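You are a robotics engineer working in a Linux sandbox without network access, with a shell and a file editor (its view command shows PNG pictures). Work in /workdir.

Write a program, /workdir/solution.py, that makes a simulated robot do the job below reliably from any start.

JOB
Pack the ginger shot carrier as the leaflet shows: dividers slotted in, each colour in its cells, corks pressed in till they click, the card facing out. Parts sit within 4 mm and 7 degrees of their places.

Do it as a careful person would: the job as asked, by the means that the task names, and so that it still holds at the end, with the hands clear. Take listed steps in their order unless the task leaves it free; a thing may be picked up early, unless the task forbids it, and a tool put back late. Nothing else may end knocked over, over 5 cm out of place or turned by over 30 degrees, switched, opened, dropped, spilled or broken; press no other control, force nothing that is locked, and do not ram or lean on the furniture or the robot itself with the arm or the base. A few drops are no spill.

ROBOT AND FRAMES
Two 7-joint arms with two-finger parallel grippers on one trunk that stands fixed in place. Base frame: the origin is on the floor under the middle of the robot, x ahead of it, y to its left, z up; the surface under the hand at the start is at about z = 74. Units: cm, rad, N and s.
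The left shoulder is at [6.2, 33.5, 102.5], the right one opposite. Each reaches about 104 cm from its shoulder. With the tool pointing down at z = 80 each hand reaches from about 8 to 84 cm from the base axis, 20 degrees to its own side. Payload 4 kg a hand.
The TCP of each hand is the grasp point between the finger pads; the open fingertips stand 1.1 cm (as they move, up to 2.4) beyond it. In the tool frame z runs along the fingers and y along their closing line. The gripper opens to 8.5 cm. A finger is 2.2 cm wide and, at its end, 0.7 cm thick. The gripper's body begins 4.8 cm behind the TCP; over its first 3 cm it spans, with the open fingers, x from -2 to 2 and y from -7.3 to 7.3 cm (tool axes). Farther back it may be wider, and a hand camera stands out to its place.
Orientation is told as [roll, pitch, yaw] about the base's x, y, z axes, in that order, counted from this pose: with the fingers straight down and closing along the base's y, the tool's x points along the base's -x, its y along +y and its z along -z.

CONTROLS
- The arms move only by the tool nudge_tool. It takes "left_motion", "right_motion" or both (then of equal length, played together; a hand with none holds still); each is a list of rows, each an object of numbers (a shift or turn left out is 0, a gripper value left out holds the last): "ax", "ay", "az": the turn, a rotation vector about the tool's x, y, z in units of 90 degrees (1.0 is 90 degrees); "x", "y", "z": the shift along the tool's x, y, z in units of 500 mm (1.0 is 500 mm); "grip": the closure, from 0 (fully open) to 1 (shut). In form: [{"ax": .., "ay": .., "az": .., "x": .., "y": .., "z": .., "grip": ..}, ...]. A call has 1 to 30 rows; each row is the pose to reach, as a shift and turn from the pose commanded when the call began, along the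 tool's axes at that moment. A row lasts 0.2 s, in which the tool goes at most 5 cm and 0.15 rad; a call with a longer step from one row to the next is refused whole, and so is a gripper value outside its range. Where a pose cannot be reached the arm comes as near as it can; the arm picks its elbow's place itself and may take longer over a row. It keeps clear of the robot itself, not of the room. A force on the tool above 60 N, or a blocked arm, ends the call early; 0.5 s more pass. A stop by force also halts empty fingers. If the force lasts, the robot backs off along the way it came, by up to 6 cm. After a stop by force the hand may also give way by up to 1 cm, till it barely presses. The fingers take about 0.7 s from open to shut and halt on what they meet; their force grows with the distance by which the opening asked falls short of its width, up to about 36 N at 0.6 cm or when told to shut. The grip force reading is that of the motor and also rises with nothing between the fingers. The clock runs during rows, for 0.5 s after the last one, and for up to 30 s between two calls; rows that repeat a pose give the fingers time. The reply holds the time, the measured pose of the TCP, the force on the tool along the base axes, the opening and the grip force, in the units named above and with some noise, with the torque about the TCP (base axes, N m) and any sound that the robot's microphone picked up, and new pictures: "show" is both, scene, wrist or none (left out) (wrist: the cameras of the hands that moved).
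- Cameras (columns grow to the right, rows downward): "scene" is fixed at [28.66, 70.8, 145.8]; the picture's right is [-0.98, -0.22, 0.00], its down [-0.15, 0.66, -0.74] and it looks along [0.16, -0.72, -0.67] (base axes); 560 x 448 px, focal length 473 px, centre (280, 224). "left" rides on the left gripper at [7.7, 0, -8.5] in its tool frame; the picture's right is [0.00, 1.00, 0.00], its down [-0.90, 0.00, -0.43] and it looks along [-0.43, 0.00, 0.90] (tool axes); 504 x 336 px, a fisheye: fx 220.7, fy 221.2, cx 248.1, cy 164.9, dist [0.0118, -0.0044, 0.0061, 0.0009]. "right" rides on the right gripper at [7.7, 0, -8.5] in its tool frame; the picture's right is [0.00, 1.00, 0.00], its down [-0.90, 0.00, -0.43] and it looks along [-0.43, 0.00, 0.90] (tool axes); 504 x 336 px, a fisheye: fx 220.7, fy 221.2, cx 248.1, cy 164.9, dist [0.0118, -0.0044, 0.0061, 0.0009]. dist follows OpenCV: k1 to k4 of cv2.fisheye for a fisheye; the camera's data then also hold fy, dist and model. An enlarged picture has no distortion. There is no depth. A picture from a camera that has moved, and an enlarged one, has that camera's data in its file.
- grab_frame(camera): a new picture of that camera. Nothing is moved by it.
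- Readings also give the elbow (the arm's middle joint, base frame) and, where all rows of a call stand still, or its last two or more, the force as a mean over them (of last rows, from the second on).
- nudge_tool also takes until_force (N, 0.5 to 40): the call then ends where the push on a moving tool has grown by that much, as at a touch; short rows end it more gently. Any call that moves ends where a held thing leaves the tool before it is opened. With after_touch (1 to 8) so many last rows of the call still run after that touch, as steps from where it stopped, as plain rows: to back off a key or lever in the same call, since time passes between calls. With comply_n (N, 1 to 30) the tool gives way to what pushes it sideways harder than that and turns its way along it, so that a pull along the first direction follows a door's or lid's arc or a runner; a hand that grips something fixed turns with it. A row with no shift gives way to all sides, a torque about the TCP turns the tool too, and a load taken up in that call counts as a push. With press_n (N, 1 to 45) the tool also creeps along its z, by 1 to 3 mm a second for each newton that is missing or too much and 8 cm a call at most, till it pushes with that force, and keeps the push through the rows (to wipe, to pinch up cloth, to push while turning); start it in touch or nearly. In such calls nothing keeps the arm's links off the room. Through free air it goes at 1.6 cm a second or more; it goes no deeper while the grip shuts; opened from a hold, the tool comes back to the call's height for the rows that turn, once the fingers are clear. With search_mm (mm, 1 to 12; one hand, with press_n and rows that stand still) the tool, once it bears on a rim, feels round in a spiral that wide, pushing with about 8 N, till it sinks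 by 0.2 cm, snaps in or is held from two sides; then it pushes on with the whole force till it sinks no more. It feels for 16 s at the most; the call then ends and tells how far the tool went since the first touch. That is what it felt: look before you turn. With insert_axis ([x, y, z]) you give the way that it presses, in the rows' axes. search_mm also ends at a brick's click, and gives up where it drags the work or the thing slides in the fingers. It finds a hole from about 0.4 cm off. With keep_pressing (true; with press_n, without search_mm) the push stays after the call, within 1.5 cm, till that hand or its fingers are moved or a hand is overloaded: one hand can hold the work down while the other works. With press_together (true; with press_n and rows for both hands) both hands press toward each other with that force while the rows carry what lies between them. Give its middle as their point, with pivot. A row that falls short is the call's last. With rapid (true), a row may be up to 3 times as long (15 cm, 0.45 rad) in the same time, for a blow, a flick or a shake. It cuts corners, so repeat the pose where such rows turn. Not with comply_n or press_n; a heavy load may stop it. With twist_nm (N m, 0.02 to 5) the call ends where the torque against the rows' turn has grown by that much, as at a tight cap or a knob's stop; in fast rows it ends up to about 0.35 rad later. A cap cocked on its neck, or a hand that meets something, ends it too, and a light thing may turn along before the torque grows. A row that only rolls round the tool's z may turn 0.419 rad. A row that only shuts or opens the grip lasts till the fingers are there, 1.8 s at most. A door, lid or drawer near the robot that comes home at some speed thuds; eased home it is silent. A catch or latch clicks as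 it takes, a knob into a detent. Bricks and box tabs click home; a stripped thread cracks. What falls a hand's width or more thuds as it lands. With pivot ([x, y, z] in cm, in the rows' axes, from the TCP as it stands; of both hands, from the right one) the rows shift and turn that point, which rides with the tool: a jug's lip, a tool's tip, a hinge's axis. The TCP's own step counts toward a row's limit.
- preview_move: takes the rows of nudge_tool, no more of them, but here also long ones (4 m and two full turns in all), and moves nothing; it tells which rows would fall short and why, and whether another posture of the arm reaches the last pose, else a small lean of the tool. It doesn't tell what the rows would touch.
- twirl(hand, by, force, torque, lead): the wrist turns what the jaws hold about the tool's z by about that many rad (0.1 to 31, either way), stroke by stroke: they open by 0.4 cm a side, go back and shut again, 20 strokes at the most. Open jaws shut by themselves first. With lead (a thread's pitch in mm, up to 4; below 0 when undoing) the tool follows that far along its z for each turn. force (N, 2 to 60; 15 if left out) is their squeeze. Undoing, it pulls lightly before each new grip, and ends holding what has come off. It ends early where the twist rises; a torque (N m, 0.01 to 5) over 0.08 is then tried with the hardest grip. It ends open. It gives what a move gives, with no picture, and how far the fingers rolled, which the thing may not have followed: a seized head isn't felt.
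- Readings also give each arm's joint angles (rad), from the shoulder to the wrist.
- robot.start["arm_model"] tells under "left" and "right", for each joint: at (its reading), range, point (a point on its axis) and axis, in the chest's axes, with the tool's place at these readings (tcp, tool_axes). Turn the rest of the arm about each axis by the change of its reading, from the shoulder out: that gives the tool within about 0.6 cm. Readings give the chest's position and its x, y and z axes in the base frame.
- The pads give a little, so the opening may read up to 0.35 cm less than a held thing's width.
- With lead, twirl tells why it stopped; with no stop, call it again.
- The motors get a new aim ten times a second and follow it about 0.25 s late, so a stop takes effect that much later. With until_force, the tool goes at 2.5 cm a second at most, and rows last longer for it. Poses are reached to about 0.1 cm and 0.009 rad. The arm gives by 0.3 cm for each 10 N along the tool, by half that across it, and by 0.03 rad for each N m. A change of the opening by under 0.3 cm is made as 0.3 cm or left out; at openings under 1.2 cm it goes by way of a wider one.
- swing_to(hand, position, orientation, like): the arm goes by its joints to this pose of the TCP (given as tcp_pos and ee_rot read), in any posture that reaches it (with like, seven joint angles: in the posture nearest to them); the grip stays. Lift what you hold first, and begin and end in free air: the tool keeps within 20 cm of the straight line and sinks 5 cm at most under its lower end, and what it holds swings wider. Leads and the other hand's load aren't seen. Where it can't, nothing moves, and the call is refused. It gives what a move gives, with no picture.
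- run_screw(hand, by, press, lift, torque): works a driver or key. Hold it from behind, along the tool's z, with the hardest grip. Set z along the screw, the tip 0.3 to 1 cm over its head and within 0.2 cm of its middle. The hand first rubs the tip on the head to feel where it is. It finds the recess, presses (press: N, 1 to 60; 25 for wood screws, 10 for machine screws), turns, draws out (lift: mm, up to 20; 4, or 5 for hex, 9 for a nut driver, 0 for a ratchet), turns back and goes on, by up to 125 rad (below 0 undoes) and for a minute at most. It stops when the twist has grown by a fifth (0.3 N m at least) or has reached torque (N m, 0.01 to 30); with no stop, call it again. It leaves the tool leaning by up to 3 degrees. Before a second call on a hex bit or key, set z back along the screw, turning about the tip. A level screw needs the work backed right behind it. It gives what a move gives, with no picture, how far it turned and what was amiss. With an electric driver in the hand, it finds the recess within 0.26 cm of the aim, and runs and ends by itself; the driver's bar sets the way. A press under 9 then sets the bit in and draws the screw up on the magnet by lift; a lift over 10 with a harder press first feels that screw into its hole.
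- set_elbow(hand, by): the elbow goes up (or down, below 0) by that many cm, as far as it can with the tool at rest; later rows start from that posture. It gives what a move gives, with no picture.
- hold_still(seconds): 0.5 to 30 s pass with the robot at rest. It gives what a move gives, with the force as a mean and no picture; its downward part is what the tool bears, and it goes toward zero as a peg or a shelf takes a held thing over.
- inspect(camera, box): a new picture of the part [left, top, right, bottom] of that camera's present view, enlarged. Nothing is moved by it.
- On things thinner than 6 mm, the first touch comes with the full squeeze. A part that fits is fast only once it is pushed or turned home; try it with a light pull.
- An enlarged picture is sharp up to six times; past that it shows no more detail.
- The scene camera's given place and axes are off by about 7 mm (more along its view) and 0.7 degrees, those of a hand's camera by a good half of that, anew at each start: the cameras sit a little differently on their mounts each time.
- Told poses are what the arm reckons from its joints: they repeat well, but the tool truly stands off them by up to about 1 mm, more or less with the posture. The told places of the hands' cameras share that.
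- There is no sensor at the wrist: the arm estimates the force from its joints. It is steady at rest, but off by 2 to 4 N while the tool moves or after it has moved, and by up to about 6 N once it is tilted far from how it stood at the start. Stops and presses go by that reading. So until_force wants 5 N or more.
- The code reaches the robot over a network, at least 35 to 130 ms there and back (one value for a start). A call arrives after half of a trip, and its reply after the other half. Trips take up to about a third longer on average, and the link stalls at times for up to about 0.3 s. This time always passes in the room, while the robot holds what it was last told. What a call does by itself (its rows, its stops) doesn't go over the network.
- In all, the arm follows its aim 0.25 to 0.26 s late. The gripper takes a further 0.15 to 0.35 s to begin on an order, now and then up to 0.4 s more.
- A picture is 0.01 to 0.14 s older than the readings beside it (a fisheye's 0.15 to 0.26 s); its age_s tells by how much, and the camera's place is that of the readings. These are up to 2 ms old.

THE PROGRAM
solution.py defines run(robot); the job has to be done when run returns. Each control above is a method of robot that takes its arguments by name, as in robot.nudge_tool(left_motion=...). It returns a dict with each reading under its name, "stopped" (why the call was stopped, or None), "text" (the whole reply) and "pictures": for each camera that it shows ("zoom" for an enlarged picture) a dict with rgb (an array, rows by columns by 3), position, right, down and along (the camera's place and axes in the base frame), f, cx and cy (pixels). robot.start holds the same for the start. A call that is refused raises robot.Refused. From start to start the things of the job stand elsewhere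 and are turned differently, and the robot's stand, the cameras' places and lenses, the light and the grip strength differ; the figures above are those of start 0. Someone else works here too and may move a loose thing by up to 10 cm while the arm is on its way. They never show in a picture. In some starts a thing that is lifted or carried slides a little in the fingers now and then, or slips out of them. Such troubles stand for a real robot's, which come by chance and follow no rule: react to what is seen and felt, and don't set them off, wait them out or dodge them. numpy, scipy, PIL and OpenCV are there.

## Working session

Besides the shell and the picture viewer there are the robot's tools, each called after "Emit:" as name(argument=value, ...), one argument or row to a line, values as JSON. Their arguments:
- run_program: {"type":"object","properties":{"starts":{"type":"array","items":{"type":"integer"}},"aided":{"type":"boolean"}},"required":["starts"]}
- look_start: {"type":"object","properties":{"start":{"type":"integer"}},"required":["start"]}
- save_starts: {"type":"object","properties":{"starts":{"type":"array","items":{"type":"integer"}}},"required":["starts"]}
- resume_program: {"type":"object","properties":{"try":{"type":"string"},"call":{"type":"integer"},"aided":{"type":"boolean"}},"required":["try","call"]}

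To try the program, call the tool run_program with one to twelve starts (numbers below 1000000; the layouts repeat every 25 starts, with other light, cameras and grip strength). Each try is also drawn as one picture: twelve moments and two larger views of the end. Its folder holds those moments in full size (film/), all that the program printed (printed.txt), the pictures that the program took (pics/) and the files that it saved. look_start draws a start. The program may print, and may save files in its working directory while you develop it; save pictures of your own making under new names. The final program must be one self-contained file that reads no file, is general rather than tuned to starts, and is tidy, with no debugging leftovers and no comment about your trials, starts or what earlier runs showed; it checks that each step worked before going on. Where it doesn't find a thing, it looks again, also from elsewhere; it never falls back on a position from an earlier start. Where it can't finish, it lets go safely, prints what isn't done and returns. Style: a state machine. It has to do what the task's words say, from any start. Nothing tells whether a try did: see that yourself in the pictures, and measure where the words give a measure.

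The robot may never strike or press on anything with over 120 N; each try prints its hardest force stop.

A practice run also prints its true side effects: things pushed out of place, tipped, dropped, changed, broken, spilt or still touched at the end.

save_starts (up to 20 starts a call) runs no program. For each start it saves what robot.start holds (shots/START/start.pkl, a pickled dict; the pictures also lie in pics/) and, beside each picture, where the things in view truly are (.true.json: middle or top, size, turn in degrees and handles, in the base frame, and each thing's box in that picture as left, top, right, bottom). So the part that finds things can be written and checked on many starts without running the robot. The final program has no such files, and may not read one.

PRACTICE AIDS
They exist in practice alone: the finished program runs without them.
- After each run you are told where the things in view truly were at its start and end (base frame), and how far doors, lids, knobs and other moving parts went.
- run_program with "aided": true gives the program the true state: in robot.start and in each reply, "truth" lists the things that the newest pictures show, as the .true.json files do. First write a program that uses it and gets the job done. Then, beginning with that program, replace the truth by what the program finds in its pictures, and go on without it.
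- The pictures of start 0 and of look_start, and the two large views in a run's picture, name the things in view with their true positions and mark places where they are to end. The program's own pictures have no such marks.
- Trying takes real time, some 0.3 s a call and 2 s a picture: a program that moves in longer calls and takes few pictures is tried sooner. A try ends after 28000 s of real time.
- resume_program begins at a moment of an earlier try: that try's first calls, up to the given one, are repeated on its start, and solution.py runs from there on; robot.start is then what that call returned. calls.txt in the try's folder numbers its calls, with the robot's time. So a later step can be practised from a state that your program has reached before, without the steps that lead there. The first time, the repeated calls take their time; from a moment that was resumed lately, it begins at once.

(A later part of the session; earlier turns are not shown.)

```bash
cd /workdir && cat dev/src/e_scene.py; cat dev/src/b_shapes.py
```

```text
# ---------------------------------------------------------------------------- scene

STOCK = {SHORT: 2, HANDLE: 1, CARD: 1, GINGER: 2, TURMERIC: 2, BEETROOT: 2, CORK: 6}
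SURE = {SHORT: 0.5, HANDLE: 0.45, CARD: 0.45, GINGER: 0.35, TURMERIC: 0.35, BEETROOT: 0.35, CORK: 0.55, CRATE: 0.45}
CORK_ON_RIMS = 1.06                                # a cork's tilt on the rims of its cap and plug
FLAT = [1, 1, 0.01, 1e-3, 1e-3, 0.1]               # spreads for `fit`: a part on a known level
LOOSE = [2, 2, 1, 0.25, 0.25, 0.4]                 # a part of which little is known
FREE = [1, 1, 0.3, 0.1, 0.1, 0.3]                  # a part that may lean


def crate_guesses(views, board_height):
    """Frames at which a reddish block of the crate's size stands on the pale board, the likeliest first."""
    spots = ground_grid((28, 72), (-30, 30), 1.0) + board_height * Z
    sides = np.array([(a, b, 0) for a in (-1, 0, 1) for b in (-1, 0, 1) if a or b])
    inner, outer = sides * (CRATE_X - 1.5, CRATE_Y - 1.5, 0) + 3 * Z, sides * (CRATE_X + 3, CRATE_Y + 3, 0) + 3 * Z
    guesses = []
    for yaw in np.linspace(-0.6, 0.6, 13):
        spin = turn(yaw * Z)
        scores = scan(views, spots, inner @ spin.T, outer @ spin.T, (1, -1, -0.3))[0].clip(max=0.25).mean(1)
        guesses += [(scores[i], placed(spots[i], yaw)) for i in itertools.islice(peaks(spots, scores, 0.03, 3), 2)]
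    return [frame for _, frame in sorted(guesses, key=lambda guess: -guess[0])[:8]]


def find_crate(views, board_height):
    """The empty crate, if its edges bear out one of the guesses."""
    fits = [fit(Part(CRATE, frame), views, [2, 2, 1, 1e-4, 1e-4, 0.2], 2.0, finest=0.4)
            for frame in crate_guesses(views, board_height)]
    return max((part for part in fits if part.match > 0.5), key=lambda part: part.match, default=None)


def colour_of(bottle, views):
    """The kind of bottle that its most colourful spots tell, or None if they are too dull."""
    points = bottle.frame(rings((0.6, 5.0), (0.6, 6.0), (0.6, 7.0), count=6))
    samples = np.vstack([view.sample(view.project(points)[None], 1.5)[0][view.shows(points)] for view in views])
    samples = samples[np.argsort(np.ptp(samples, axis=1))[len(samples) // 2:]]
    if len(samples) < 3 or np.median(np.ptp(samples, axis=1)) < 0.35:
        return None
    red, green, blue = np.exp(samples.T)
    hue = np.degrees(np.median(np.arctan2(np.sqrt(3) * (green - blue), 2 * red - green - blue)))
    return GINGER if hue > 39.5 else TURMERIC if hue > 18 else BEETROOT


class Scene:
    """What is known of the bench: the kit, the leaflet, and the loose and the packed parts."""

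    def __init__(self, crate):
        self.origin = crate.frame      # of the board, in whose middle the crate stands at first
        self.crate, self.leaflet = crate, None
        self.loose, self.packed = [], []

    def parts(self, without=None):
        """Everything that may hide something from a camera."""
        parts = [self.crate, self.leaflet, Part(FITTINGS, self.origin), *self.loose, *self.packed]
        return [part for part in parts if part not in (None, without)]

    def solids(self, without=None):
        """Everything that a hand must keep off, with the wall and what lies past the table's ends."""
        room = [TABLE, BOARD, RACK, box((48, 60), (-120, 120), (-1, 150))]
        room += [box((-22, 48), (s * 64, s * 120), (-1, 26)) for s in SIGNS]
        return ([solid.within(self.origin) for solid in room]
                + [solid for part in self.parts(without) for solid in part.solids])

    def ground(self, points):
        """The height of the table or the board under the points."""
        local = self.origin.inverse()(points)
        return self.origin.p[2] - (np.abs(local[..., :2]) > BOARD.half[:2]).any(-1)

    def missing(self, shape):
        return STOCK[shape] - sum(part.shape is shape for part in self.loose + self.packed)

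    @property
    def complete(self):
        return all(self.missing(shape) <= 0 for shape in STOCK)

    def views_of(self, part, views, count=4):
        """The views that show most of a part, largest first."""
        points = part.frame(part.shape.hulls[0][::3])
        others = [other for other in self.parts(part) if other.shape in (LEAFLET, HANDLE)]
        shares = [view.shows(points, [s for other in others for s in other.solids]).mean() for view in views]
        rated = [(share * view.scale(part.middle), view) for share, view in zip(shares, views) if share > 0.5]
        return [view for _, view in sorted(rated, key=lambda pair: -pair[0])[:count]]

    def refit(self, part, views, spread=FLAT, reach=0.7, **options):
        return fit(part, views, spread, reach, self.parts(part), **options)

    def move_crate(self, frame):
        """Follow the crate, and all that is in it, to where it has been pushed."""
        level = placed(np.r_[frame.p[:2], self.origin.p[2]], frame.yaw)
        for part in self.packed:
            part.frame = level @ self.crate.frame.inverse() @ part.frame
        self.crate.frame = level

    def follow_crate(self, views):
        """Find the crate anew, with what is packed in it, in case it has been moved."""
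        kept, fits = self.crate.frame, []
        for frame in [kept, *crate_guesses(views, self.origin.p[2])]:
            self.move_crate(frame)
            for reach in (2.0, 0.5):
                seen = self.refit(self.crate, views, [2, 2, 0.1, 1e-4, 1e-4, 0.2], reach, finest=reach / 5)
                self.move_crate(seen.frame)
            fits.append(seen)
        best = max(fits, key=lambda part: part.match)
        self.move_crate(best.frame if best.match > SURE[CRATE] else kept)

    def find_leaflet(self, views):
        """The leaflet: a white sheet that leans back from the table."""
        spots = self.origin(ground_grid((16, 42), (-30, 30), 1.0) - Z)
        across, up = np.linspace(-19, 19, 7)[:, None] * Y, np.array([2, 5, 9])[:, None] * LEAFLET_LEAN
        inner = np.vstack([across + 0.8 * LEAFLET_LEAN, up + 20 * Y, up - 20 * Y])
        outer = np.vstack([across - 1.2 * X, up + 22.3 * Y, up - 22.3 * Y])
        guesses = []
        for yaw in self.origin.yaw + np.linspace(-0.5, 0.5, 17):
            spin = turn(yaw * Z)
            scores = scan(views, spots, inner @ spin.T, outer @ spin.T, LEAFLET.tint)[0].clip(max=0.25).mean(1)
            guesses.append((scores.max(), Part(LEAFLET, placed(spots[scores.argmax()] + 0.4 * Z, yaw))))
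        found = fit(max(guesses, key=lambda guess: guess[0])[1], views, [2, 2, 0.3, 1e-3, 0.05, 0.1], 1.5, finest=0.2)
        self.leaflet = found if found.match > 0.5 else self.leaflet

    def drop_absent(self, views):
        """Forget the loose parts that are no longer where they were."""
        for part in list(self.loose):
            near = self.views_of(part, views)
            if len(near) > 1:
                found = self.refit(part, near)
                part.frame, part.match = found.frame, found.match
                if found.match < SURE[part.shape]:
                    self.loose.remove(part)

    def take_stock(self, views, barren=()):
        """Find the parts that are missing, except near the barren spots."""
        self.find_in_stands(views)
        if any(self.missing(shape) > 0 for shape in DIVIDERS):
            self.find_fallen(views, barren)
        searches = [(TURMERIC, (GINGER, TURMERIC)), (BEETROOT, (BEETROOT,)), (CORK, (CORK,))]
        for lying, (model, kinds) in itertools.product((False, True), searches):
            if any(self.missing(kind) > 0 for kind in kinds):
                self.find_round(views, model, kinds, lying, barren)

    def is_free(self, part):
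        return all(np.linalg.norm(part.middle - other.middle) > 2.2 for other in self.loose + self.packed)

    def find_in_stands(self, views):
        """Look in each stand for the dividers and the card."""
        for stand in STANDS:
            foot = self.origin @ Frame(stand.frame.p * (1, 1, 0))
            guesses = [Part(shape, foot) for shape in PLATES if self.missing(shape) > 0]
            fits = [self.refit(guess, near, reach=0.5) for guess in guesses
                    if self.is_free(guess) and (near := self.views_of(guess, views))]
            best = max(fits, key=lambda part: part.match, default=None)
            if best and best.match > SURE[best.shape]:
                self.loose.append(best)

    def table_spots(self, step, barren=()):
        """A grid over the table and the board, without the surroundings of the barren spots."""
        spots = self.origin(ground_grid((-22, 38), (-60, 60), step))
        for spot in barren:
            spots = spots[np.linalg.norm((spots - spot)[:, :2], axis=1) > 3]
        spots[:, 2] = self.ground(spots)
        return spots

    def find_fallen(self, views, barren):
        """Find missing dividers that lie or lean anywhere, by the green patches that the views show."""
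        spots = np.vstack([self.table_spots(1.0) + height * Z for height in (0.5, 2, 4, 6)])
        known = [part for part in self.parts() if part.shape not in (CRATE, FITTINGS)]     # it may lie on those
        images = [view.green_patches(known) for view in views]
        labels = np.array([ndimage.map_coordinates(image, view.project(spots).T[::-1], order=0, cval=-1)
                           for view, image in zip(views, images)]).reshape(len(views), len(spots))
        for blob in itertools.islice(peaks(spots, (labels > 0).sum(0) - 2.0 * (labels == 0).sum(0), 1.5, 10), 4):
            patches = [Patch(*seen) for seen in zip(views, images, labels[:, blob]) if seen[2] > 0]
            best = self.divider_from(sorted(patches, key=lambda patch: patch.cut_off)[:4])
            if best and self.is_free(best) and all(np.linalg.norm(best.middle - spot) > 3 for spot in barren):
                corners = best.frame(best.shape.hulls[0])
                frame = best.frame.shifted(np.clip((self.ground(corners) - corners[:, 2]).max(), 0, 0.25) * Z)
                self.loose.append(replace(best, frame=frame, studied=False))

    def divider_from(self, patches):
        """The missing divider that has these patches for its silhouettes, if its edges bear it out."""
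        def overlap(part):
            return np.mean([patch.overlap(part) for patch in patches])

        views, middle = [patch.view for patch in patches], Patch.meeting_point(patches)
        turns = [placed(middle, yaw, tilt) for yaw in np.arange(24) * np.pi / 12 for tilt in np.arange(9) * np.pi / 16]
        guesses = [Part(shape, frame @ Frame(-0.45 * shape.hulls[0].max(0)[2] * Z))
                   for shape in DIVIDERS if self.missing(shape) > 0 for frame in turns]
        guesses = sorted(guesses, key=overlap)[-10:]
        fits = sorted((self.refit(guess, views, LOOSE, 2.0, finest=0.4) for guess in guesses), key=overlap)[-3:]
        # A short divider's top differs from its foot only by the notch.
        fits = [self.refit(guess, views, FREE, 0.4) for part in fits for guess in (part, upside_down(part))]
        fits = [part for part in fits if part.match > SURE[part.shape] and overlap(part) > 0.6]
        return max(fits, key=lambda part: part.evidence, default=None)

    def find_round(self, views, model, kinds, lying, barren):
        """Find missing bottles or corks: blobs of the model's tint that its outline fits."""
        heights, radii = ((1.9, 1.1), (1.0, 2.2)) if model is CORK else ((2.0,) if lying else (6.0,), (0.5, 3.2))
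        spots = self.table_spots(0.5, barren)
        scores = np.max([np.sort(scan(views, spots, *(rings((radius, height), count=8) for radius in radii),
                                      model.tint, self.parts())[0], axis=1)[:, 2] for height in heights], axis=0)
        for blob in itertools.islice(peaks(spots, scores, 0.05, 2.0), 10 if lying else 24):
            part = self.identify(model, spots[blob], views, lying)
            if part and part.shape in kinds and self.missing(part.shape) > 0:
                self.loose.append(part)
            if all(self.missing(kind) <= 0 for kind in kinds):
                return

    def rough_fits(self, guesses, views, reach):
        """The guesses after sliding and turning on their level, the likeliest first."""
        fits = [self.refit(guess, views[:3], [1, 1, 1e-3, 1e-3, 1e-3, 0.3], reach, finest=0.3) for guess in guesses]
        return sorted(fits, key=lambda part: -part.evidence)

    def identify(self, model, spot, views, lying):
        """The bottle or cork that stands, or else lies, at a spot, if the views bear one out."""
        upright = resting(model, spot)
        views = self.views_of(upright, views)
        if len(views) < 2 or not self.is_free(upright):
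            return None
        levels = set(self.ground(spot + rings((1.5, 0), count=4)))      # two, at the board's edge
        guesses = [resting(model, np.r_[spot[:2], level], tilt=tilt)
                   for level in levels for tilt in ((0, np.pi) if model is CORK else (0,))]
        if model is CORK and RACK.within(self.origin).distance(spot[None])[0] < 0.1:
            guesses.append(resting(model, spot + (2 * RACK.half[2] - PLUG_LENGTH) * Z))
        if lying:
            guesses += [resting(model, spot, yaw, tilt) for yaw in np.linspace(0, 2 * np.pi, 12, endpoint=False)
                        for tilt in ((np.pi / 2, CORK_ON_RIMS) if model is CORK else (np.pi / 2,))]
        rough = self.rough_fits(guesses, views, 0.9 if model is CORK else 2.0)
        if lying and model is not CORK:
            # The label splits a bottle's blob, so search along its axis, either way round.
            lead = next(part for part in rough if part.frame.tilt > 1)
            foot, axis, yaw = np.r_[lead.middle[:2], spot[2]], lead.frame.R[:, 2], lead.frame.yaw
            guesses = [resting(model, foot + shift * axis, yaw + flip, np.pi / 2)
                       for shift in (-3, -1.5, 0, 1.5, 3) for flip in (0, np.pi)]
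            rough = sorted(rough + self.rough_fits(guesses, views, 1.0), key=lambda part: -part.evidence)
        fits = [self.refit(part, views, FREE, 0.4) for part in rough[:4]]
        fits = [part for part, guess in zip(fits, rough) if abs(part.lowest - guess.lowest) < 0.45]
        best = max(fits, key=lambda part: part.evidence, default=None)
        if not best or best.match < SURE[model] + (0 if lying else 0.15) or not self.is_free(best):
            return None
        if not lying and best.frame.tilt > 0.12:
            return None
        if min(best.frame.tilt, np.pi - best.frame.tilt) < 0.12:
            level = placed(best.frame.p, tilt=np.pi * round(best.frame.tilt / np.pi))
            best = self.refit(replace(best, frame=level), views, [1, 1, 0.3, 1e-3, 1e-3, 1e-3], 0.2)
        best.shape = CORK if model is CORK else colour_of(best, views)
        best.studied = not lying
        return best


def upside_down(plate):
    height = plate.shape.hulls[0].max(0)[2]
    return replace(plate, frame=plate.frame @ Frame(height * Z, turn(np.pi * X)))


def resting(shape, spot, yaw=0.0, tilt=0.0, turned=None):
    """A part with its middle over a spot and its lowest point on it."""
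    part = Part(shape, placed((0, 0, 0), yaw, tilt) if turned is None else Frame(R=turned))
    part.frame = part.frame.shifted(spot - np.r_[part.middle[:2], part.lowest])
    return part


# ---------------------------------------------------------------------------- shapes
# Every shape has its origin in the middle of its foot, with z up. A plate's length runs
# along its y. The crate's axes are those of the whole kit: its card holder faces -x.

SIGNS = (-1, 1)
CRATE_X, CRATE_Y, CRATE_TOP, CRATE_FLOOR = 5.75, 8.3, 5.6, 0.6
INNER_X, INNER_Y, SLOT_DEPTH, SLOT_HALF = 4.85, 7.4, 0.4, 0.33
CELL, SHORT_HEIGHT = 5.1, 6.2
HOLDER_X, HOLDER_FRONT, HOLDER_Y, HOLDER_LEDGE, HOLDER_TOP = -5.91, -6.35, 3.85, 2.0, 4.67
BOARD = box((-19, 19), (-41, 41), (-1, 0))
TABLE = box((-22, 48), (-60, 60), (-6, -1))
RACK = box((12.7, 16.3), (-39.7, -10.8), (0, 1.6))
STANDS = [box((x - 1.1, x + 1.1), (y - half, y + half), (0, 1.3))
          for x, y, half in ((5, 19, 3.05), (5, 33, 3.05), (14, 26, 5.1), (14.5, 0, 2.5))]
BOTTLE_HEIGHT, BOTTLE_RADIUS, NECK_RADIUS = 9.2, 1.9, 1.25
PLUG_LENGTH, PLUG_RADIUS, CORK_HEIGHT, CAP_RADIUS = 1.2, 0.8, 2.6, 1.39


@dataclass(eq=False)
class Shape:
    name: str
    solids: list                                  # what it fills
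    hulls: list                                   # point sets whose outlines show; the first is tinted
    edges: list = field(default_factory=list)     # lines that show where they aren't hidden
    tint: tuple = (0, 0, 0)                       # weights of log R, G, B that set it off from wood
    vivid: float = 0.45                           # how far its outline is told by that tint alone


def rings(*profile, count=40):
    angles = np.linspace(0, 2 * np.pi, count, endpoint=False)
    return np.array([(r * np.cos(a), r * np.sin(a), z) for r, z in profile for a in angles])


def loop(points):
    return list(zip(points, np.roll(points, -1, axis=0)))


def plate_shape(name, thickness, side, tint, inner=()):
    """A plate whose outline is `side`, (y, z) from foot to top, and its mirror image."""
    outline = list(side) + [(-y, z) for y, z in reversed(side)]
    faces = [np.array([(s * thickness / 2, y, z) for y, z in outline]) for s in SIGNS]
    edges = loop(faces[0]) + loop(faces[1]) + list(zip(*faces))
    edges += [np.array([(s * thickness / 2, *a), (s * thickness / 2, *b)]) for a, b in inner for s in SIGNS]
    solids = []
    for low, high in zip(side, side[1:]):
        tiers = np.linspace(low, high, 2 + int(abs(high[0] - low[0])))
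        for (y0, z0), (y1, z1) in zip(tiers, tiers[1:]):
            solids.append(box((-thickness / 2, thickness / 2), (-min(y0, y1), min(y0, y1)), (z0, z1)))
    return Shape(name, solids, [np.vstack(faces)], edges, tint, 0.9)


def crate_shape():
    def corners(x, y, z):
        return np.array([(x, y, z), (-x, y, z), (-x, -y, z), (x, -y, z)])

    top, back_x, back_y = CRATE_TOP, INNER_X + SLOT_DEPTH, INNER_Y + SLOT_DEPTH
    rim, foot = corners(CRATE_X, CRATE_Y, top), corners(CRATE_X, CRATE_Y, 0)
    edges = loop(rim)
    solids = [box((-CRATE_X, CRATE_X), (-CRATE_Y, CRATE_Y), (0, CRATE_FLOOR)),
              box((HOLDER_FRONT, -CRATE_X), (-HOLDER_Y, HOLDER_Y), (HOLDER_LEDGE - 0.4, HOLDER_LEDGE))]
    cuts_y = [-INNER_Y] + [s * CELL / 2 + t * SLOT_HALF for s in SIGNS for t in SIGNS] + [INNER_Y]
    cuts_x = [-INNER_X, -SLOT_HALF, SLOT_HALF, INNER_X]
    for s in SIGNS:
        solids += [box((s * back_x, s * CRATE_X), (-CRATE_Y, CRATE_Y), (0, top)),
                   box((-CRATE_X, CRATE_X), (s * back_y, s * CRATE_Y), (0, top)),
                   box((HOLDER_FRONT, -CRATE_X), (s * (HOLDER_Y - 0.4), s * HOLDER_Y), (HOLDER_LEDGE, HOLDER_TOP))]
        for a, b in zip(cuts_y[::2], cuts_y[1::2]):
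            solids.append(box((s * INNER_X, s * CRATE_X), (a, b), (0, top)))
            edges.append(((s * INNER_X, a, top), (s * INNER_X, b, top)))
        for a, b in zip(cuts_x[::2], cuts_x[1::2]):
            solids.append(box((a, b), (s * INNER_Y, s * CRATE_Y), (0, top)))
            edges.append(((a, s * INNER_Y, top), (b, s * INNER_Y, top)))
        edges += [((s * back_x, a, top), (s * back_x, b, top)) for a, b in zip(cuts_y[1::2], cuts_y[2::2])]
        edges.append(((-SLOT_HALF, s * back_y, top), (SLOT_HALF, s * back_y, top)))
        for y in cuts_y[1:-1]:
            edges += [((s * INNER_X, y, top), end) for end in ((s * INNER_X, y, 1), (s * back_x, y, top))]
        for x in cuts_x[1:-1]:
            edges += [((x, s * INNER_Y, top), end) for end in ((x, s * INNER_Y, 1), (x, s * back_y, top))]
    return Shape("crate", solids, [np.vstack([rim, foot])], edges)


def bottle_shape(name, tint):
    solids = [cylinder(BOTTLE_RADIUS, 0, 5.9), cylinder(1.6, 5.9, 6.9), cylinder(NECK_RADIUS, 6.9, BOTTLE_HEIGHT)]
    hulls = [rings((1.72, 0), (BOTTLE_RADIUS, 0.2), (BOTTLE_RADIUS, 5.85), (NECK_RADIUS, 7.5)),
             rings((NECK_RADIUS, 7.5), (NECK_RADIUS, BOTTLE_HEIGHT))]
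    return Shape(name, solids, hulls, loop(rings((0.94, BOTTLE_HEIGHT), count=24)), tint)


GREEN = (-1, 0.8, 0.2)
CRATE = crate_shape()
SHORT = plate_shape("short divider", 0.5, [(5.1, 0), (5.175, 0.1), (5.175, 6.03), (5.0, SHORT_HEIGHT)], GREEN,
                    [((s * 0.34, 3.1), (s * 0.34, 5.7)) for s in SIGNS])
HANDLE = plate_shape("handle divider", 0.5, [(7.65, 0), (7.725, 0.1), (7.725, 6.6), (5.1, 12.05), (4.45, 12.45)],
                     GREEN, [((-2.6, z), (2.6, z)) for z in (9.2, 11.0)])
CARD = plate_shape("card", 0.2, [(3.3, 0), (3.3, 5.2)], (0, 0, 0), [((-3.3, 4.2), (3.3, 4.2))])
GINGER = bottle_shape("ginger bottle", (-0.5, 1.5, -1))
TURMERIC = bottle_shape("turmeric bottle", (0.3, 0.7, -1))
BEETROOT = bottle_shape("beetroot bottle", (0.7, -1.7, 0.7))
CORK = Shape("cork", [cylinder(CAP_RADIUS, PLUG_LENGTH, CORK_HEIGHT - 0.1), cylinder(PLUG_RADIUS, 0, PLUG_LENGTH)],
             [rings((CAP_RADIUS, PLUG_LENGTH), (CAP_RADIUS, 2.47), (1.255, CORK_HEIGHT)),
              rings((0.68, 0), (PLUG_RADIUS, 0.2), (PLUG_RADIUS, PLUG_LENGTH))],
             loop(rings((1.255, CORK_HEIGHT), count=24)), (-0.5, -0.7, 0.4))
LEAFLET_LEAN = np.array([np.sin(0.52), 0, np.cos(0.52)])
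LEAFLET_SHEET = np.array([y * Y + up * LEAFLET_LEAN for y in np.linspace(-21, 21, 9) for up in np.linspace(0, 29.7, 9)])
LEAFLET = Shape("leaflet", [Solid(placed(14.85 * LEAFLET_LEAN + 0.2 * X, tilt=0.52), np.array([0.3, 21, 14.85])),
                            box((3, 19), (-21, 21), (0, 5)), box((8, 19), (-21, 21), (0, 14))],
                [LEAFLET_SHEET], tint=(-0.5, 0, 1))
FITTINGS = Shape("stands", STANDS, [stand.corners for stand in STANDS])
BOTTLES = (GINGER, TURMERIC, BEETROOT)
DIVIDERS = (SHORT, HANDLE)
PLATES = (*DIVIDERS, CARD)


@dataclass(eq=False)
class Part:
    shape: Shape
    frame: Frame
    match: float = 0.0       # the share of its lines that the pictures bore out
    evidence: float = 0.0    # how many of their points were borne out, less a toll for each
    studied: bool = True     # False while it is only a guess from afar

    @property
    def solids(self):
        return [solid.within(self.frame) for solid in self.shape.solids]

    @property
    def middle(self):
        return self.frame(self.shape.hulls[0].mean(0))

    @property
    def lowest(self):
        return self.frame(np.vstack(self.shape.hulls))[:, 2].min()

    @property
    def radius(self):
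        points = np.vstack(self.shape.hulls)
        return np.linalg.norm(points - self.shape.hulls[0].mean(0), axis=1).max()


def fingertip(opening):
    """How far the fingertips stand beyond the grasp point."""
    return np.sqrt(5.75 ** 2 - (opening / 2 - 0.55) ** 2) - 3.3
```

```bash
cd /workdir && cat dev/src/c_arm.py; cat dev/src/a_geometry.py; cat dev/rec.py dev/trace.py dev/L.sh dev/res.py
```

```text
# ---------------------------------------------------------------------------- arms

WIDEST = 8.5
PARK_POSE = np.array([40.0, 47.0, 108.0, 0.0, 0.0, np.pi / 2])   # of the left hand
PARK_POSTURE = [-0.35, 0.2, 0.0, 1.5, 0.0, 1.45, 1.9]
MIRROR = np.array([1, -1, 1, -1, 1, -1])


class Chain:
    """An arm's joints, to foresee where its links go and whether it reaches."""

    def __init__(self, model, chest):
        self.zero = np.array(model["at"])
        self.limits = np.array(model["range"])
        self.axes = np.array(model["axis"]) @ chest.R.T
        self.points = chest(model["point"])
        self.tool = chest @ Frame(model["tcp"], np.array(model["tool_axes"]).T)
        self.skew = np.array([np.cross(np.eye(3), axis) for axis in unit(self.axes)])
        self.skew_squared = self.skew @ self.skew

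    def forward(self, joints):
        """The tool's frame, and each joint's axis and a point on it."""
        change = (joints - self.zero)[:, None, None]
        turns = np.eye(3) + np.sin(change) * self.skew + (1 - np.cos(change)) * self.skew_squared
        axes, points = np.empty((7, 3)), np.empty((7, 3))
        R, p = np.eye(3), np.zeros(3)
        for i in range(7):
            axes[i], points[i] = R @ self.axes[i], R @ self.points[i] + p
            R = R @ turns[i]
            p = points[i] - R @ self.points[i]
        return Frame(R @ self.tool.p + p, R @ self.tool.R), axes, points

    def track(self, joints, goal, margin):
        """The joints after the least change that brings the tool to a nearby frame; None near their limits."""
        for _ in range(6):
            tool, axes, points = self.forward(joints)
            error = np.r_[(goal.p - tool.p) / 100, np.cross(tool.R.T, goal.R.T).sum(0) / 2]
            if np.abs(error).max() < 2e-3:
                inside = (joints > self.limits[:, 0] + margin) & (joints < self.limits[:, 1] - margin)
                return joints if inside.all() and joints[3] > 0.45 else None
            jacobian = np.r_[np.cross(axes, tool.p - points).T / 100, axes.T]
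            joints = joints + jacobian.T @ np.linalg.solve(jacobian @ jacobian.T + 1e-5 * np.eye(6), error)
        return None


class Arm:
    """One arm with its gripper and camera. Its poses are in the base frame, less `offset`."""

    def __init__(self, robot, side, readings):
        self.robot, self.side, self.readings = robot, side, readings
        chest = Frame(readings["chest position"], np.array(readings["chest axes"]).T)
        self.chain = Chain(readings["arm_model"][side], chest)
        self.mirror = np.ones(6) if side == "left" else MIRROR
        self.offset = np.zeros(3)          # how far this arm's readings stand off the other's
        self.mount_error = Frame()         # the camera's true place, in its told axes
        self.aim = self.measured()         # the pose last commanded
        self.clicked = False               # whether a click was heard since this was cleared
        picture = readings["pictures"][side]
        self.lens = picture["f"], np.array([picture["cx"], picture["cy"]])
        self.picture_size = np.array(picture["rgb"].shape[1::-1])
        self.mount = tool_frame(self.aim).inverse() @ camera_frame(picture)

    def read(self, name):
        return np.array(self.readings[f"{self.side}_{name}"], float)

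    def measured(self, near_yaw=0.0):
        pose = np.r_[self.read("tcp_pos") - self.offset, self.read("ee_rot")]
        pose[5] = near_yaw + wrap(pose[5] - near_yaw)
        return pose

    @property
    def pose(self):
        return self.measured(self.aim[5])

    @property
    def frame(self):
        return tool_frame(self.pose)

    @property
    def joints(self):
        return self.read("joint angles")

    @property
    def opening(self):
        return float(self.read("opening"))

    def call(self, control, **arguments):
        reply = getattr(self.robot, control)(**arguments)
        self.readings.update(reply)
        self.clicked |= bool(re.search("heard:.*(snap|click)", reply["text"]))
        return reply

    def rows(self, poses, opening=None):
        """Poses as rows: shifts and turns from the aim, along the tool's axes."""
        back = tool_frame(self.aim).inverse()
        rows = []
        for pose in poses:
            step = back @ tool_frame(pose)
            values = np.r_[step.p / 50, turn_vector(step.R) / (np.pi / 2)]
            rows.append(dict(zip(("x", "y", "z", "ax", "ay", "az"), values.tolist())))
            if opening is not None:
                rows[-1]["grip"] = float(np.clip(1 - opening / WIDEST, 0, 1))
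        return {f"{self.side}_motion": rows}

    def move(self, *goals, stride=4.8, opening=None, settle=False, **guards):
        """Go through the goals in straight lines. Gives why the move ended early, or None."""
        poses, start = [], self.aim
        for goal in goals:
            poses += [start] * bool(poses) + list(steps(start, goal, stride))
            start = goal
        poses += [start] * 2 * settle
        while poses:
            count = sum(1 for _ in itertools.takewhile(
                lambda pose: np.linalg.norm(pose[3:] - self.aim[3:]) < 3.0, poses[:30]))
            batch, poses = poses[:count], poses[count:]
            reply = self.call("nudge_tool", **self.rows(batch, opening), **guards)
            self.aim = self.measured((self.aim[5] + batch[-1][5]) / 2)
            if reply["stopped"] or "out of reach" in reply["text"]:
                return reply["stopped"] or "out of reach"
            # In free air the arm stands within half a motor step of its aim.
            slack = np.inf if guards else np.repeat([0.06, 0.005], 3)
            self.aim = np.clip(batch[-1], self.aim - slack, self.aim + slack)
        return None

    def home_in(self, goal, point, tolerance):
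        """Bring a point that rides on the tool to where the goal puts it, finer than a motor step.

        The motors stop within half a step of their aim, each time a little differently. So an
        axis that is off backs away and comes again, while the others are left as they stand.
        """
        wanted = tool_frame(goal)(point)
        stop = self.move(goal, settle=True)
        for _ in range(10):
            error = np.r_[wanted - self.frame(point), 0, 0, goal[5] - self.pose[5]]
            off = np.abs(error) > (tolerance, tolerance, 0.15, 1, 1, tolerance / 9)
            if stop or not off.any():
                break
            pose = self.pose + error * off
            stop = self.move(pose + off * (-0.2, -0.2, 0.2, 0, 0, 0.02), pose, settle=True)
        return stop

    def grip(self, opening):
        """Drive the fingers to an opening and wait till they are there."""
        return self.call("nudge_tool", **self.rows([self.aim], opening))

    def press(self, force):
        """Push along the fingers for a while."""
        self.call("nudge_tool", **self.rows([self.aim] * 8), press_n=force)
        self.aim = self.pose

    def reset_posture(self):
        """Swing to the parking pose with the elbow up and the wrist unwound."""
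        pose = PARK_POSE * self.mirror
        try:
            self.call("swing_to", hand=self.side, position=pose[:3].tolist(),
                      orientation=pose[3:].tolist(), like=PARK_POSTURE)
        except self.robot.Refused:
            return False
        self.aim = self.measured(pose[5])
        return True

    def sight_pose(self, target, distance, yaw, pitch=0.0, roll=0.0):
        """The pose from which the camera sees the target just ahead of the fingertips."""
        pose = np.array([0, 0, 0, roll, pitch, yaw])
        eye = np.asarray(target) - distance * tool_frame(pose).R @ unit(np.array([-0.22, 0, 1]))
        return moved(pose, eye - tool_frame(pose)(self.mount.p))

    def look(self, target, radius):
        """An enlarged picture of the ball of that radius round the target."""
        local = (self.frame @ self.mount @ self.mount_error).inverse()(target)
        focal, centre = self.lens
        middle = centre + focal * np.arccos(unit(local)[2]) * unit(local[:2])
        half = np.clip(focal * np.arctan(radius / np.linalg.norm(local)), 42, self.picture_size[1] / 2)
        middle = np.clip(middle, half, self.picture_size - half)
        corners = np.r_[middle - half, middle + half].round().astype(int).tolist()
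        reply = self.robot.inspect(camera=self.side, box=corners)
        return View(reply["pictures"]["zoom"], self)


def camera_frame(picture):
    return Frame(picture["position"], np.array([picture["right"], picture["down"], picture["along"]]).T)

"""Pack the ginger shot carrier: dividers, bottles, corks, card, in the leaflet's order.

The file has five layers: geometry, the parts' shapes, the arms, vision, planning.
The state machine `Packer` at the end drives them. Lengths are in cm, angles in rad.
"""
import enum
import itertools
import re
from dataclasses import dataclass, field, replace

import cv2
import numpy as np
from scipy import ndimage
from scipy.spatial.transform import Rotation

# ---------------------------------------------------------------------------- geometry

X, Y, Z = np.eye(3)
FINGERS_DOWN = np.diag([-1.0, 1.0, -1.0])


def unit(vectors):
    return vectors / (np.linalg.norm(vectors, axis=-1, keepdims=True) + 1e-12)


def wrap(angle):
    return (angle + np.pi) % (2 * np.pi) - np.pi


def turn(rotation_vector):
    return cv2.Rodrigues(np.asarray(rotation_vector, float))[0]


def turn_vector(matrix):
    return Rotation.from_matrix(matrix).as_rotvec()


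class Frame:
    """A rigid placement: called on points in its own axes, it gives them in the outer ones."""

    def __init__(self, p=(0, 0, 0), R=np.eye(3)):
        self.p, self.R = np.array(p, float), R

    def __call__(self, points):
        return np.asarray(points, float) @ self.R.T + self.p

    def __matmul__(self, other):
        return Frame(self(other.p), self.R @ other.R)

    def inverse(self):
        return Frame(-self.p @ self.R, self.R.T)

    def shifted(self, shift):
        return Frame(self.p + shift, self.R)

    @property
    def yaw(self):
        return np.arctan2(-self.R[0, 1], self.R[1, 1])

    @property
    def tilt(self):
        return np.arccos(np.clip(self.R[2, 2], -1, 1))


def placed(p, yaw=0.0, tilt=0.0):
    """The frame at p whose z leans by `tilt` toward the direction `yaw`."""
    return Frame(p, turn(yaw * Z) @ turn(tilt * Y))


def tool_frame(pose):
    """The frame of a hand's pose [x, y, z, roll, pitch, yaw]."""
    return Frame(pose[:3], turn(pose[5] * Z) @ turn(pose[4] * Y) @ turn(pose[3] * X) @ FINGERS_DOWN)


def tool_pose(frame, near_yaw=0.0):
    """The pose of a hand's frame, with the yaw wound to lie nearest to `near_yaw`."""
    roll, pitch, yaw = Rotation.from_matrix(frame.R @ FINGERS_DOWN).as_euler("xyz")
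    return np.r_[frame.p, roll, pitch, near_yaw + wrap(yaw - near_yaw)]


def moved(pose, change):
    """A pose after a shift, or after a change of all its six numbers."""
    return pose + np.pad(change, (0, 6 - len(change)))


def steps(start, goal, stride=4.8, swing=0.14):
    """Evenly spaced poses from start (left out) to goal."""
    change = goal - start
    count = max(np.linalg.norm(change[:3]) / stride, np.linalg.norm(change[3:]) / swing, 1)
    return np.linspace(start, goal, int(np.ceil(count)) + 1)[1:]


@dataclass
class Solid:
    """A box, or a cylinder about its z, with the given half sizes."""
    frame: Frame
    half: np.ndarray
    round: bool = False

    def within(self, outer):
        return Solid(outer @ self.frame, self.half, self.round)

    @property
    def corners(self):
        return self.frame(np.array(list(itertools.product((-1, 1), repeat=3))) * self.half)

    def distance(self, points):
        local = np.abs((points - self.frame.p) @ self.frame.R)
        if self.round:
            excess = np.c_[np.hypot(local[:, 0], local[:, 1]), local[:, 2]] - self.half[1:]
        else:
            excess = local - self.half
        return np.linalg.norm(np.maximum(excess, 0), axis=1) + np.minimum(excess.max(1), 0)

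    def hides(self, points, eye, skin=0.03):
        """Which of the points lie behind this solid, seen from the eye."""
        start = (points - self.frame.p) @ self.frame.R
        ray = (eye - points) @ self.frame.R + 1e-9
        half = self.half - skin
        low, high = (-half - start) / ray, (half - start) / ray
        enter, leave = np.minimum(low, high).max(1), np.maximum(low, high).min(1)
        if self.round:
            square = (ray[:, :2] ** 2).sum(1)
            middle = -(ray[:, :2] * start[:, :2]).sum(1) / square
            spare = middle ** 2 - ((start[:, :2] ** 2).sum(1) - half[0] ** 2) / square
            reach = np.sqrt(np.maximum(spare, 0))
            enter, leave = np.maximum(enter, middle - reach), np.minimum(leave, middle + reach)
        return (enter < leave) & (leave > 0) & (enter < 1)


def box(xs, ys, zs):
    spans = np.array([xs, ys, zs], float)
    return Solid(Frame(spans.mean(1)), np.abs(spans[:, 1] - spans[:, 0]) / 2)


def cylinder(radius, low, high):
    return Solid(Frame((0, 0, (low + high) / 2)), np.array([radius, radius, (high - low) / 2]), True)


def rod(start, end, radius):
    along = unit(end - start)
    frame = placed((start + end) / 2, np.arctan2(along[1], along[0]), np.arccos(along[2]))
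    return Solid(frame, np.array([radius, radius, np.linalg.norm(end - start) / 2 + radius]), True)


# ================= DEV TAIL (never in the final program) =================
import pickle as _pickle, time as _time, traceback as _tb
_LOG=open('log.txt','w')
np.set_printoptions(precision=2,suppress=True,linewidth=200)
def dbg(*a): print(*a,file=_LOG,flush=True)
class Recorder:
    def __init__(s,robot):
        s._r=robot; s.Refused=robot.Refused; s.start=robot.start; s.calls=[]; s.tag=''; s.truth={}; s.n=0; s.clock=0
        s._keep('start',{},robot.start)
    def _keep(s,name,kw,r):
        c={k:v for k,v in r.items() if k!='pictures'}
        c['pictures']={k:{a:b for a,b in p.items() if a!='rgb'} for k,p in r.get('pictures',{}).items()}
        s.calls.append((name,kw,c,s.tag)); s.clock=r.get('clock',s.clock)
        t=r.get('truth')
        if t is not None: s.seen=t['things'] if isinstance(t,dict) else t
    def __getattr__(s,name):
        f=getattr(s._r,name)
        def g(**kw):
            s.n+=1
            try: r=f(**kw)
            except s.Refused as e:
                s.calls.append((name,kw,{'refused':str(e)},s.tag)); dbg('  REFUSED',name,e); raise
            s._keep(name,kw,r)
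            ex=[l for l in r['text'].splitlines() if not l.startswith(('left_','right_','chest','clock')) and 'joints allow' not in l] if name not in('inspect','grab_frame') else []
            if ex: dbg(f'  #{s.n} t{s.clock}',ex)
            return r
        return g
    def save(s): _pickle.dump(s.calls,open('calls.pkl','wb'))
def run(robot):
    rec=Recorder(robot)
    try: main(rec)
    except Exception: dbg(_tb.format_exc()); print(_tb.format_exc()[-600:])
    finally: rec.save()

# ---- dev tracing
def _truth_parts(T):
    out=[]
    for t in T or []:
        n=t['name']; sh={'shor':SHORT,'hand':HANDLE,'labe':CARD,'ging':GINGER,'turm':TURMERIC,'beet':BEETROOT,'cork':CORK}.get(n[:4])
        if sh is not None: out.append((sh,np.array(t['centre']),t['yaw'],t['tilt']))
    return out
def _centre(p): return p.frame(np.vstack(p.shape.hulls)[:,2].max()/2*Z)
def _desc(p,R=None):
    s=f"{p.shape.name[:4]}{_centre(p)} T{np.degrees(p.frame.tilt):.1f} m{p.match:.2f}"
    T=_truth_parts(getattr(R,'seen',None))
    if T and p.shape in STOCK:
        t=min(T,key=lambda t:np.linalg.norm(t[1]-_centre(p)))
        s+=f" |err{_centre(p)-t[1]} T{t[3]}"+('' if t[0] is p.shape else ' IS '+t[0].name)
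    return s
def _snap(P,R):
    import io,os
    class K(_pickle.Pickler):
        def persistent_id(s,o):
            if o is R: return ('robot',)
            if isinstance(o,Shape): return ('shape',o.name)
            if isinstance(o,type) and globals().get(o.__name__) is o: return ('cls',o.__name__)
            if isinstance(o,View): return ('none',)
            if isinstance(o,np.ndarray) and o.size>50000: return ('none',)
    f=P.__dict__.pop('find_crate',None); P._n=R.n
    with open(f'snap{R.n}.pkl','wb') as o: K(o).dump(P)
def _unsnap(b,R):
    import io,base64
    class U(_pickle.Unpickler):
        def persistent_load(s,p):
            if p[0]=='robot': return R
            if p[0]=='shape': return [v for v in globals().values() if isinstance(v,Shape) and v.name==p[1]][0]
            if p[0]=='cls': return globals()[p[1]]
    return U(io.BytesIO(base64.b64decode(b))).load()
def main(R):
    global Packer
    FITS=[]
    def wrapm(cls,name,after):
        f=getattr(cls,name)
        def g(self,*a,**k):
            t=_time.process_time(); r=f(self,*a,**k); after(self,a,k,r,_time.process_time()-t); return r
        setattr(cls,name,g)
    def state(name):
        f=getattr(Packer,name)
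        def g(self):
            if name=='choose': _snap(self,R)
            R.tag=name; t=_time.process_time(); r=f(self); dt=_time.process_time()-t
            x=''
            if name=='choose' and r is State.GRASP:
                p=self.plan; x=f"[{self.places.index(self.place)}] {p.arm.side} {_desc(p.part)} grasp{p.grasp.pose} o{p.grasp.opening:.1f} packs={p.packs} "+(f"goal{p.goal.p} T{p.goal.tilt:.2f} yaw{p.goal_yaw:.2f}" if p.goal else "HAND-OVER")
            if name=='study' and r is not State.STUDY: x=' '.join(f"{p.shape.name[:2]}({p.middle[0]:.0f},{p.middle[1]:.0f}|{p.match:.2f}"+(f" T{np.degrees(p.frame.tilt):.0f}" if p.frame.tilt>.02 else '')+')' for p in self.scene.loose)
            if name=='study' and r is State.STUDY: x=str(self.barren[-1])
            if name=='find_crate' and self.scene: x=f"{self.scene.crate.frame.p} {self.scene.crate.frame.yaw:.4f} m{self.scene.crate.match:.2f} off{self.arms[1].offset}"
            dbg(f"== {name}->{r.name} #{R.n} t{R.clock:.0f} cpu{dt:.1f} {x}")
            if name=='check' and self.place and self.places.index(self.place)>=STOP_AT: return State.FINISH
            return r
        setattr(Packer,name,g)
    for s in State:
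        if s is not State.DONE: state(s.name.lower())
    def on_refit(self,a,k,r,dt):
        if R.tag in('study','survey','search'): return
        FITS.append((a[1][0].n,R.tag,r.shape.name,r.frame.p,r.frame.R,r.match,a[0].frame.p,a[0].frame.R))
        dbg(f"   fit#{a[1][0].n} {_desc(r,R)} d{r.middle-a[0].middle} rot{turn_vector(r.frame.R@a[0].frame.R.T)*100}")
    wrapm(Scene,'refit',on_refit)
    def on_view(self,a,k,r,dt): self.n=R.n
    wrapm(View,'__init__',on_view)
    def on_move(self,a,k,r,dt):
        if R.tag in('insert','set_down','press') and ('until_force' in k or r): dbg(f"   move#{R.n} e{(self.pose-a[-1])*[1,1,1,100,100,100]} F{self.read('wrist_force')} M{self.read('moment')} o{self.opening} {r}")
        elif r: dbg(f"   move#{R.n} to{a[-1]} at{self.pose} q{self.joints} {r}")
    wrapm(Arm,'move',on_move)
    wrapm(Arm,'press',lambda s,a,k,r,dt: dbg(f"   press#{R.n} at{s.pose[:3]} F{s.read('wrist_force')} o{s.opening}"))
    wrapm(Arm,'grip',lambda s,a,k,r,dt: dbg(f"   grip#{R.n} {a[0]:.2f} -> {s.opening} f{s.read('finger_force')}"))
    if RESUME:
        open('base.txt','w').write(BASE)
        P=_unsnap(RESUME,R); [a.__dict__.setdefault('clicked',False) for a in P.arms]; R.n=P._n; P.find_crate=lambda:State.CHOOSE
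    else: P=Packer(R)
    try: P.run()
    finally:
        _pickle.dump(dict(fits=FITS,arms={a.side:(a.offset,a.mount_error.p,a.mount_error.R) for a in P.arms},crate=P.scene and (P.scene.crate.frame.p,P.scene.crate.frame.R)),open('fits.pkl','wb'))
#!/bin/bash
cut -c1-${W:-150} /workdir/runs/$1/log.txt | sed "s/stopped in row.*force on the tool.*/STOP/; s/hand out of reach.*/OOR/" | grep -v "^  #.*STOP"
"""res.py run... : one line per run: state counts, retries, end errors from the last truth"""
import sys,re,collections,glob
for d in sys.argv[1:]:
  for d in sorted(glob.glob('/workdir/runs/'+d+'*')):
    L=open(d+'/log.txt').read().splitlines(); c=collections.Counter(); notes=[]; k=None; moves=0
    for l in L:
        m=re.match(r'== (\w+)->(\w+) #(\d+) t(\d+) cpu([\d.]+) ?(.*)',l)
        if l.startswith('   move#') and ' e[' in l: moves+=1
        if 'REFUSED' in l or 'out of reach' in l or 'thud' in l or 'Traceback' in l: notes.append(l.strip()[:60])
        if not m: continue
        a,b,n=m[1],m[2],m[3]; c[a]+=1; t=m[4]
        if a=='choose' and b=='GRASP': k=re.match(r'\[(\d+)\]',m[6])[1]
        if a=='insert' and moves>(3 if int(k)<3 else 2 if int(k)<9 else 1): notes.append(f'retry[{k}]x{moves}#{n}')
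        if (b in('SEARCH','PUT_BACK') or (b=='SURVEY' and a!='find_crate') or (a=='grasp' and b=='CHOOSE')): notes.append(f'{a}>{b}[{k}]#{n}')
        if float(m[5])>25: notes.append(f'cpu{m[5]}:{a}')
        moves=0
    print(d.split('/')[-1],f"t{t} study{c['study']} set{c['set_down']} search{c['search']}",open(d+'/printed.txt').read().strip().replace('\n','|')[-150:],'::',' '.join(notes)[:700])
```

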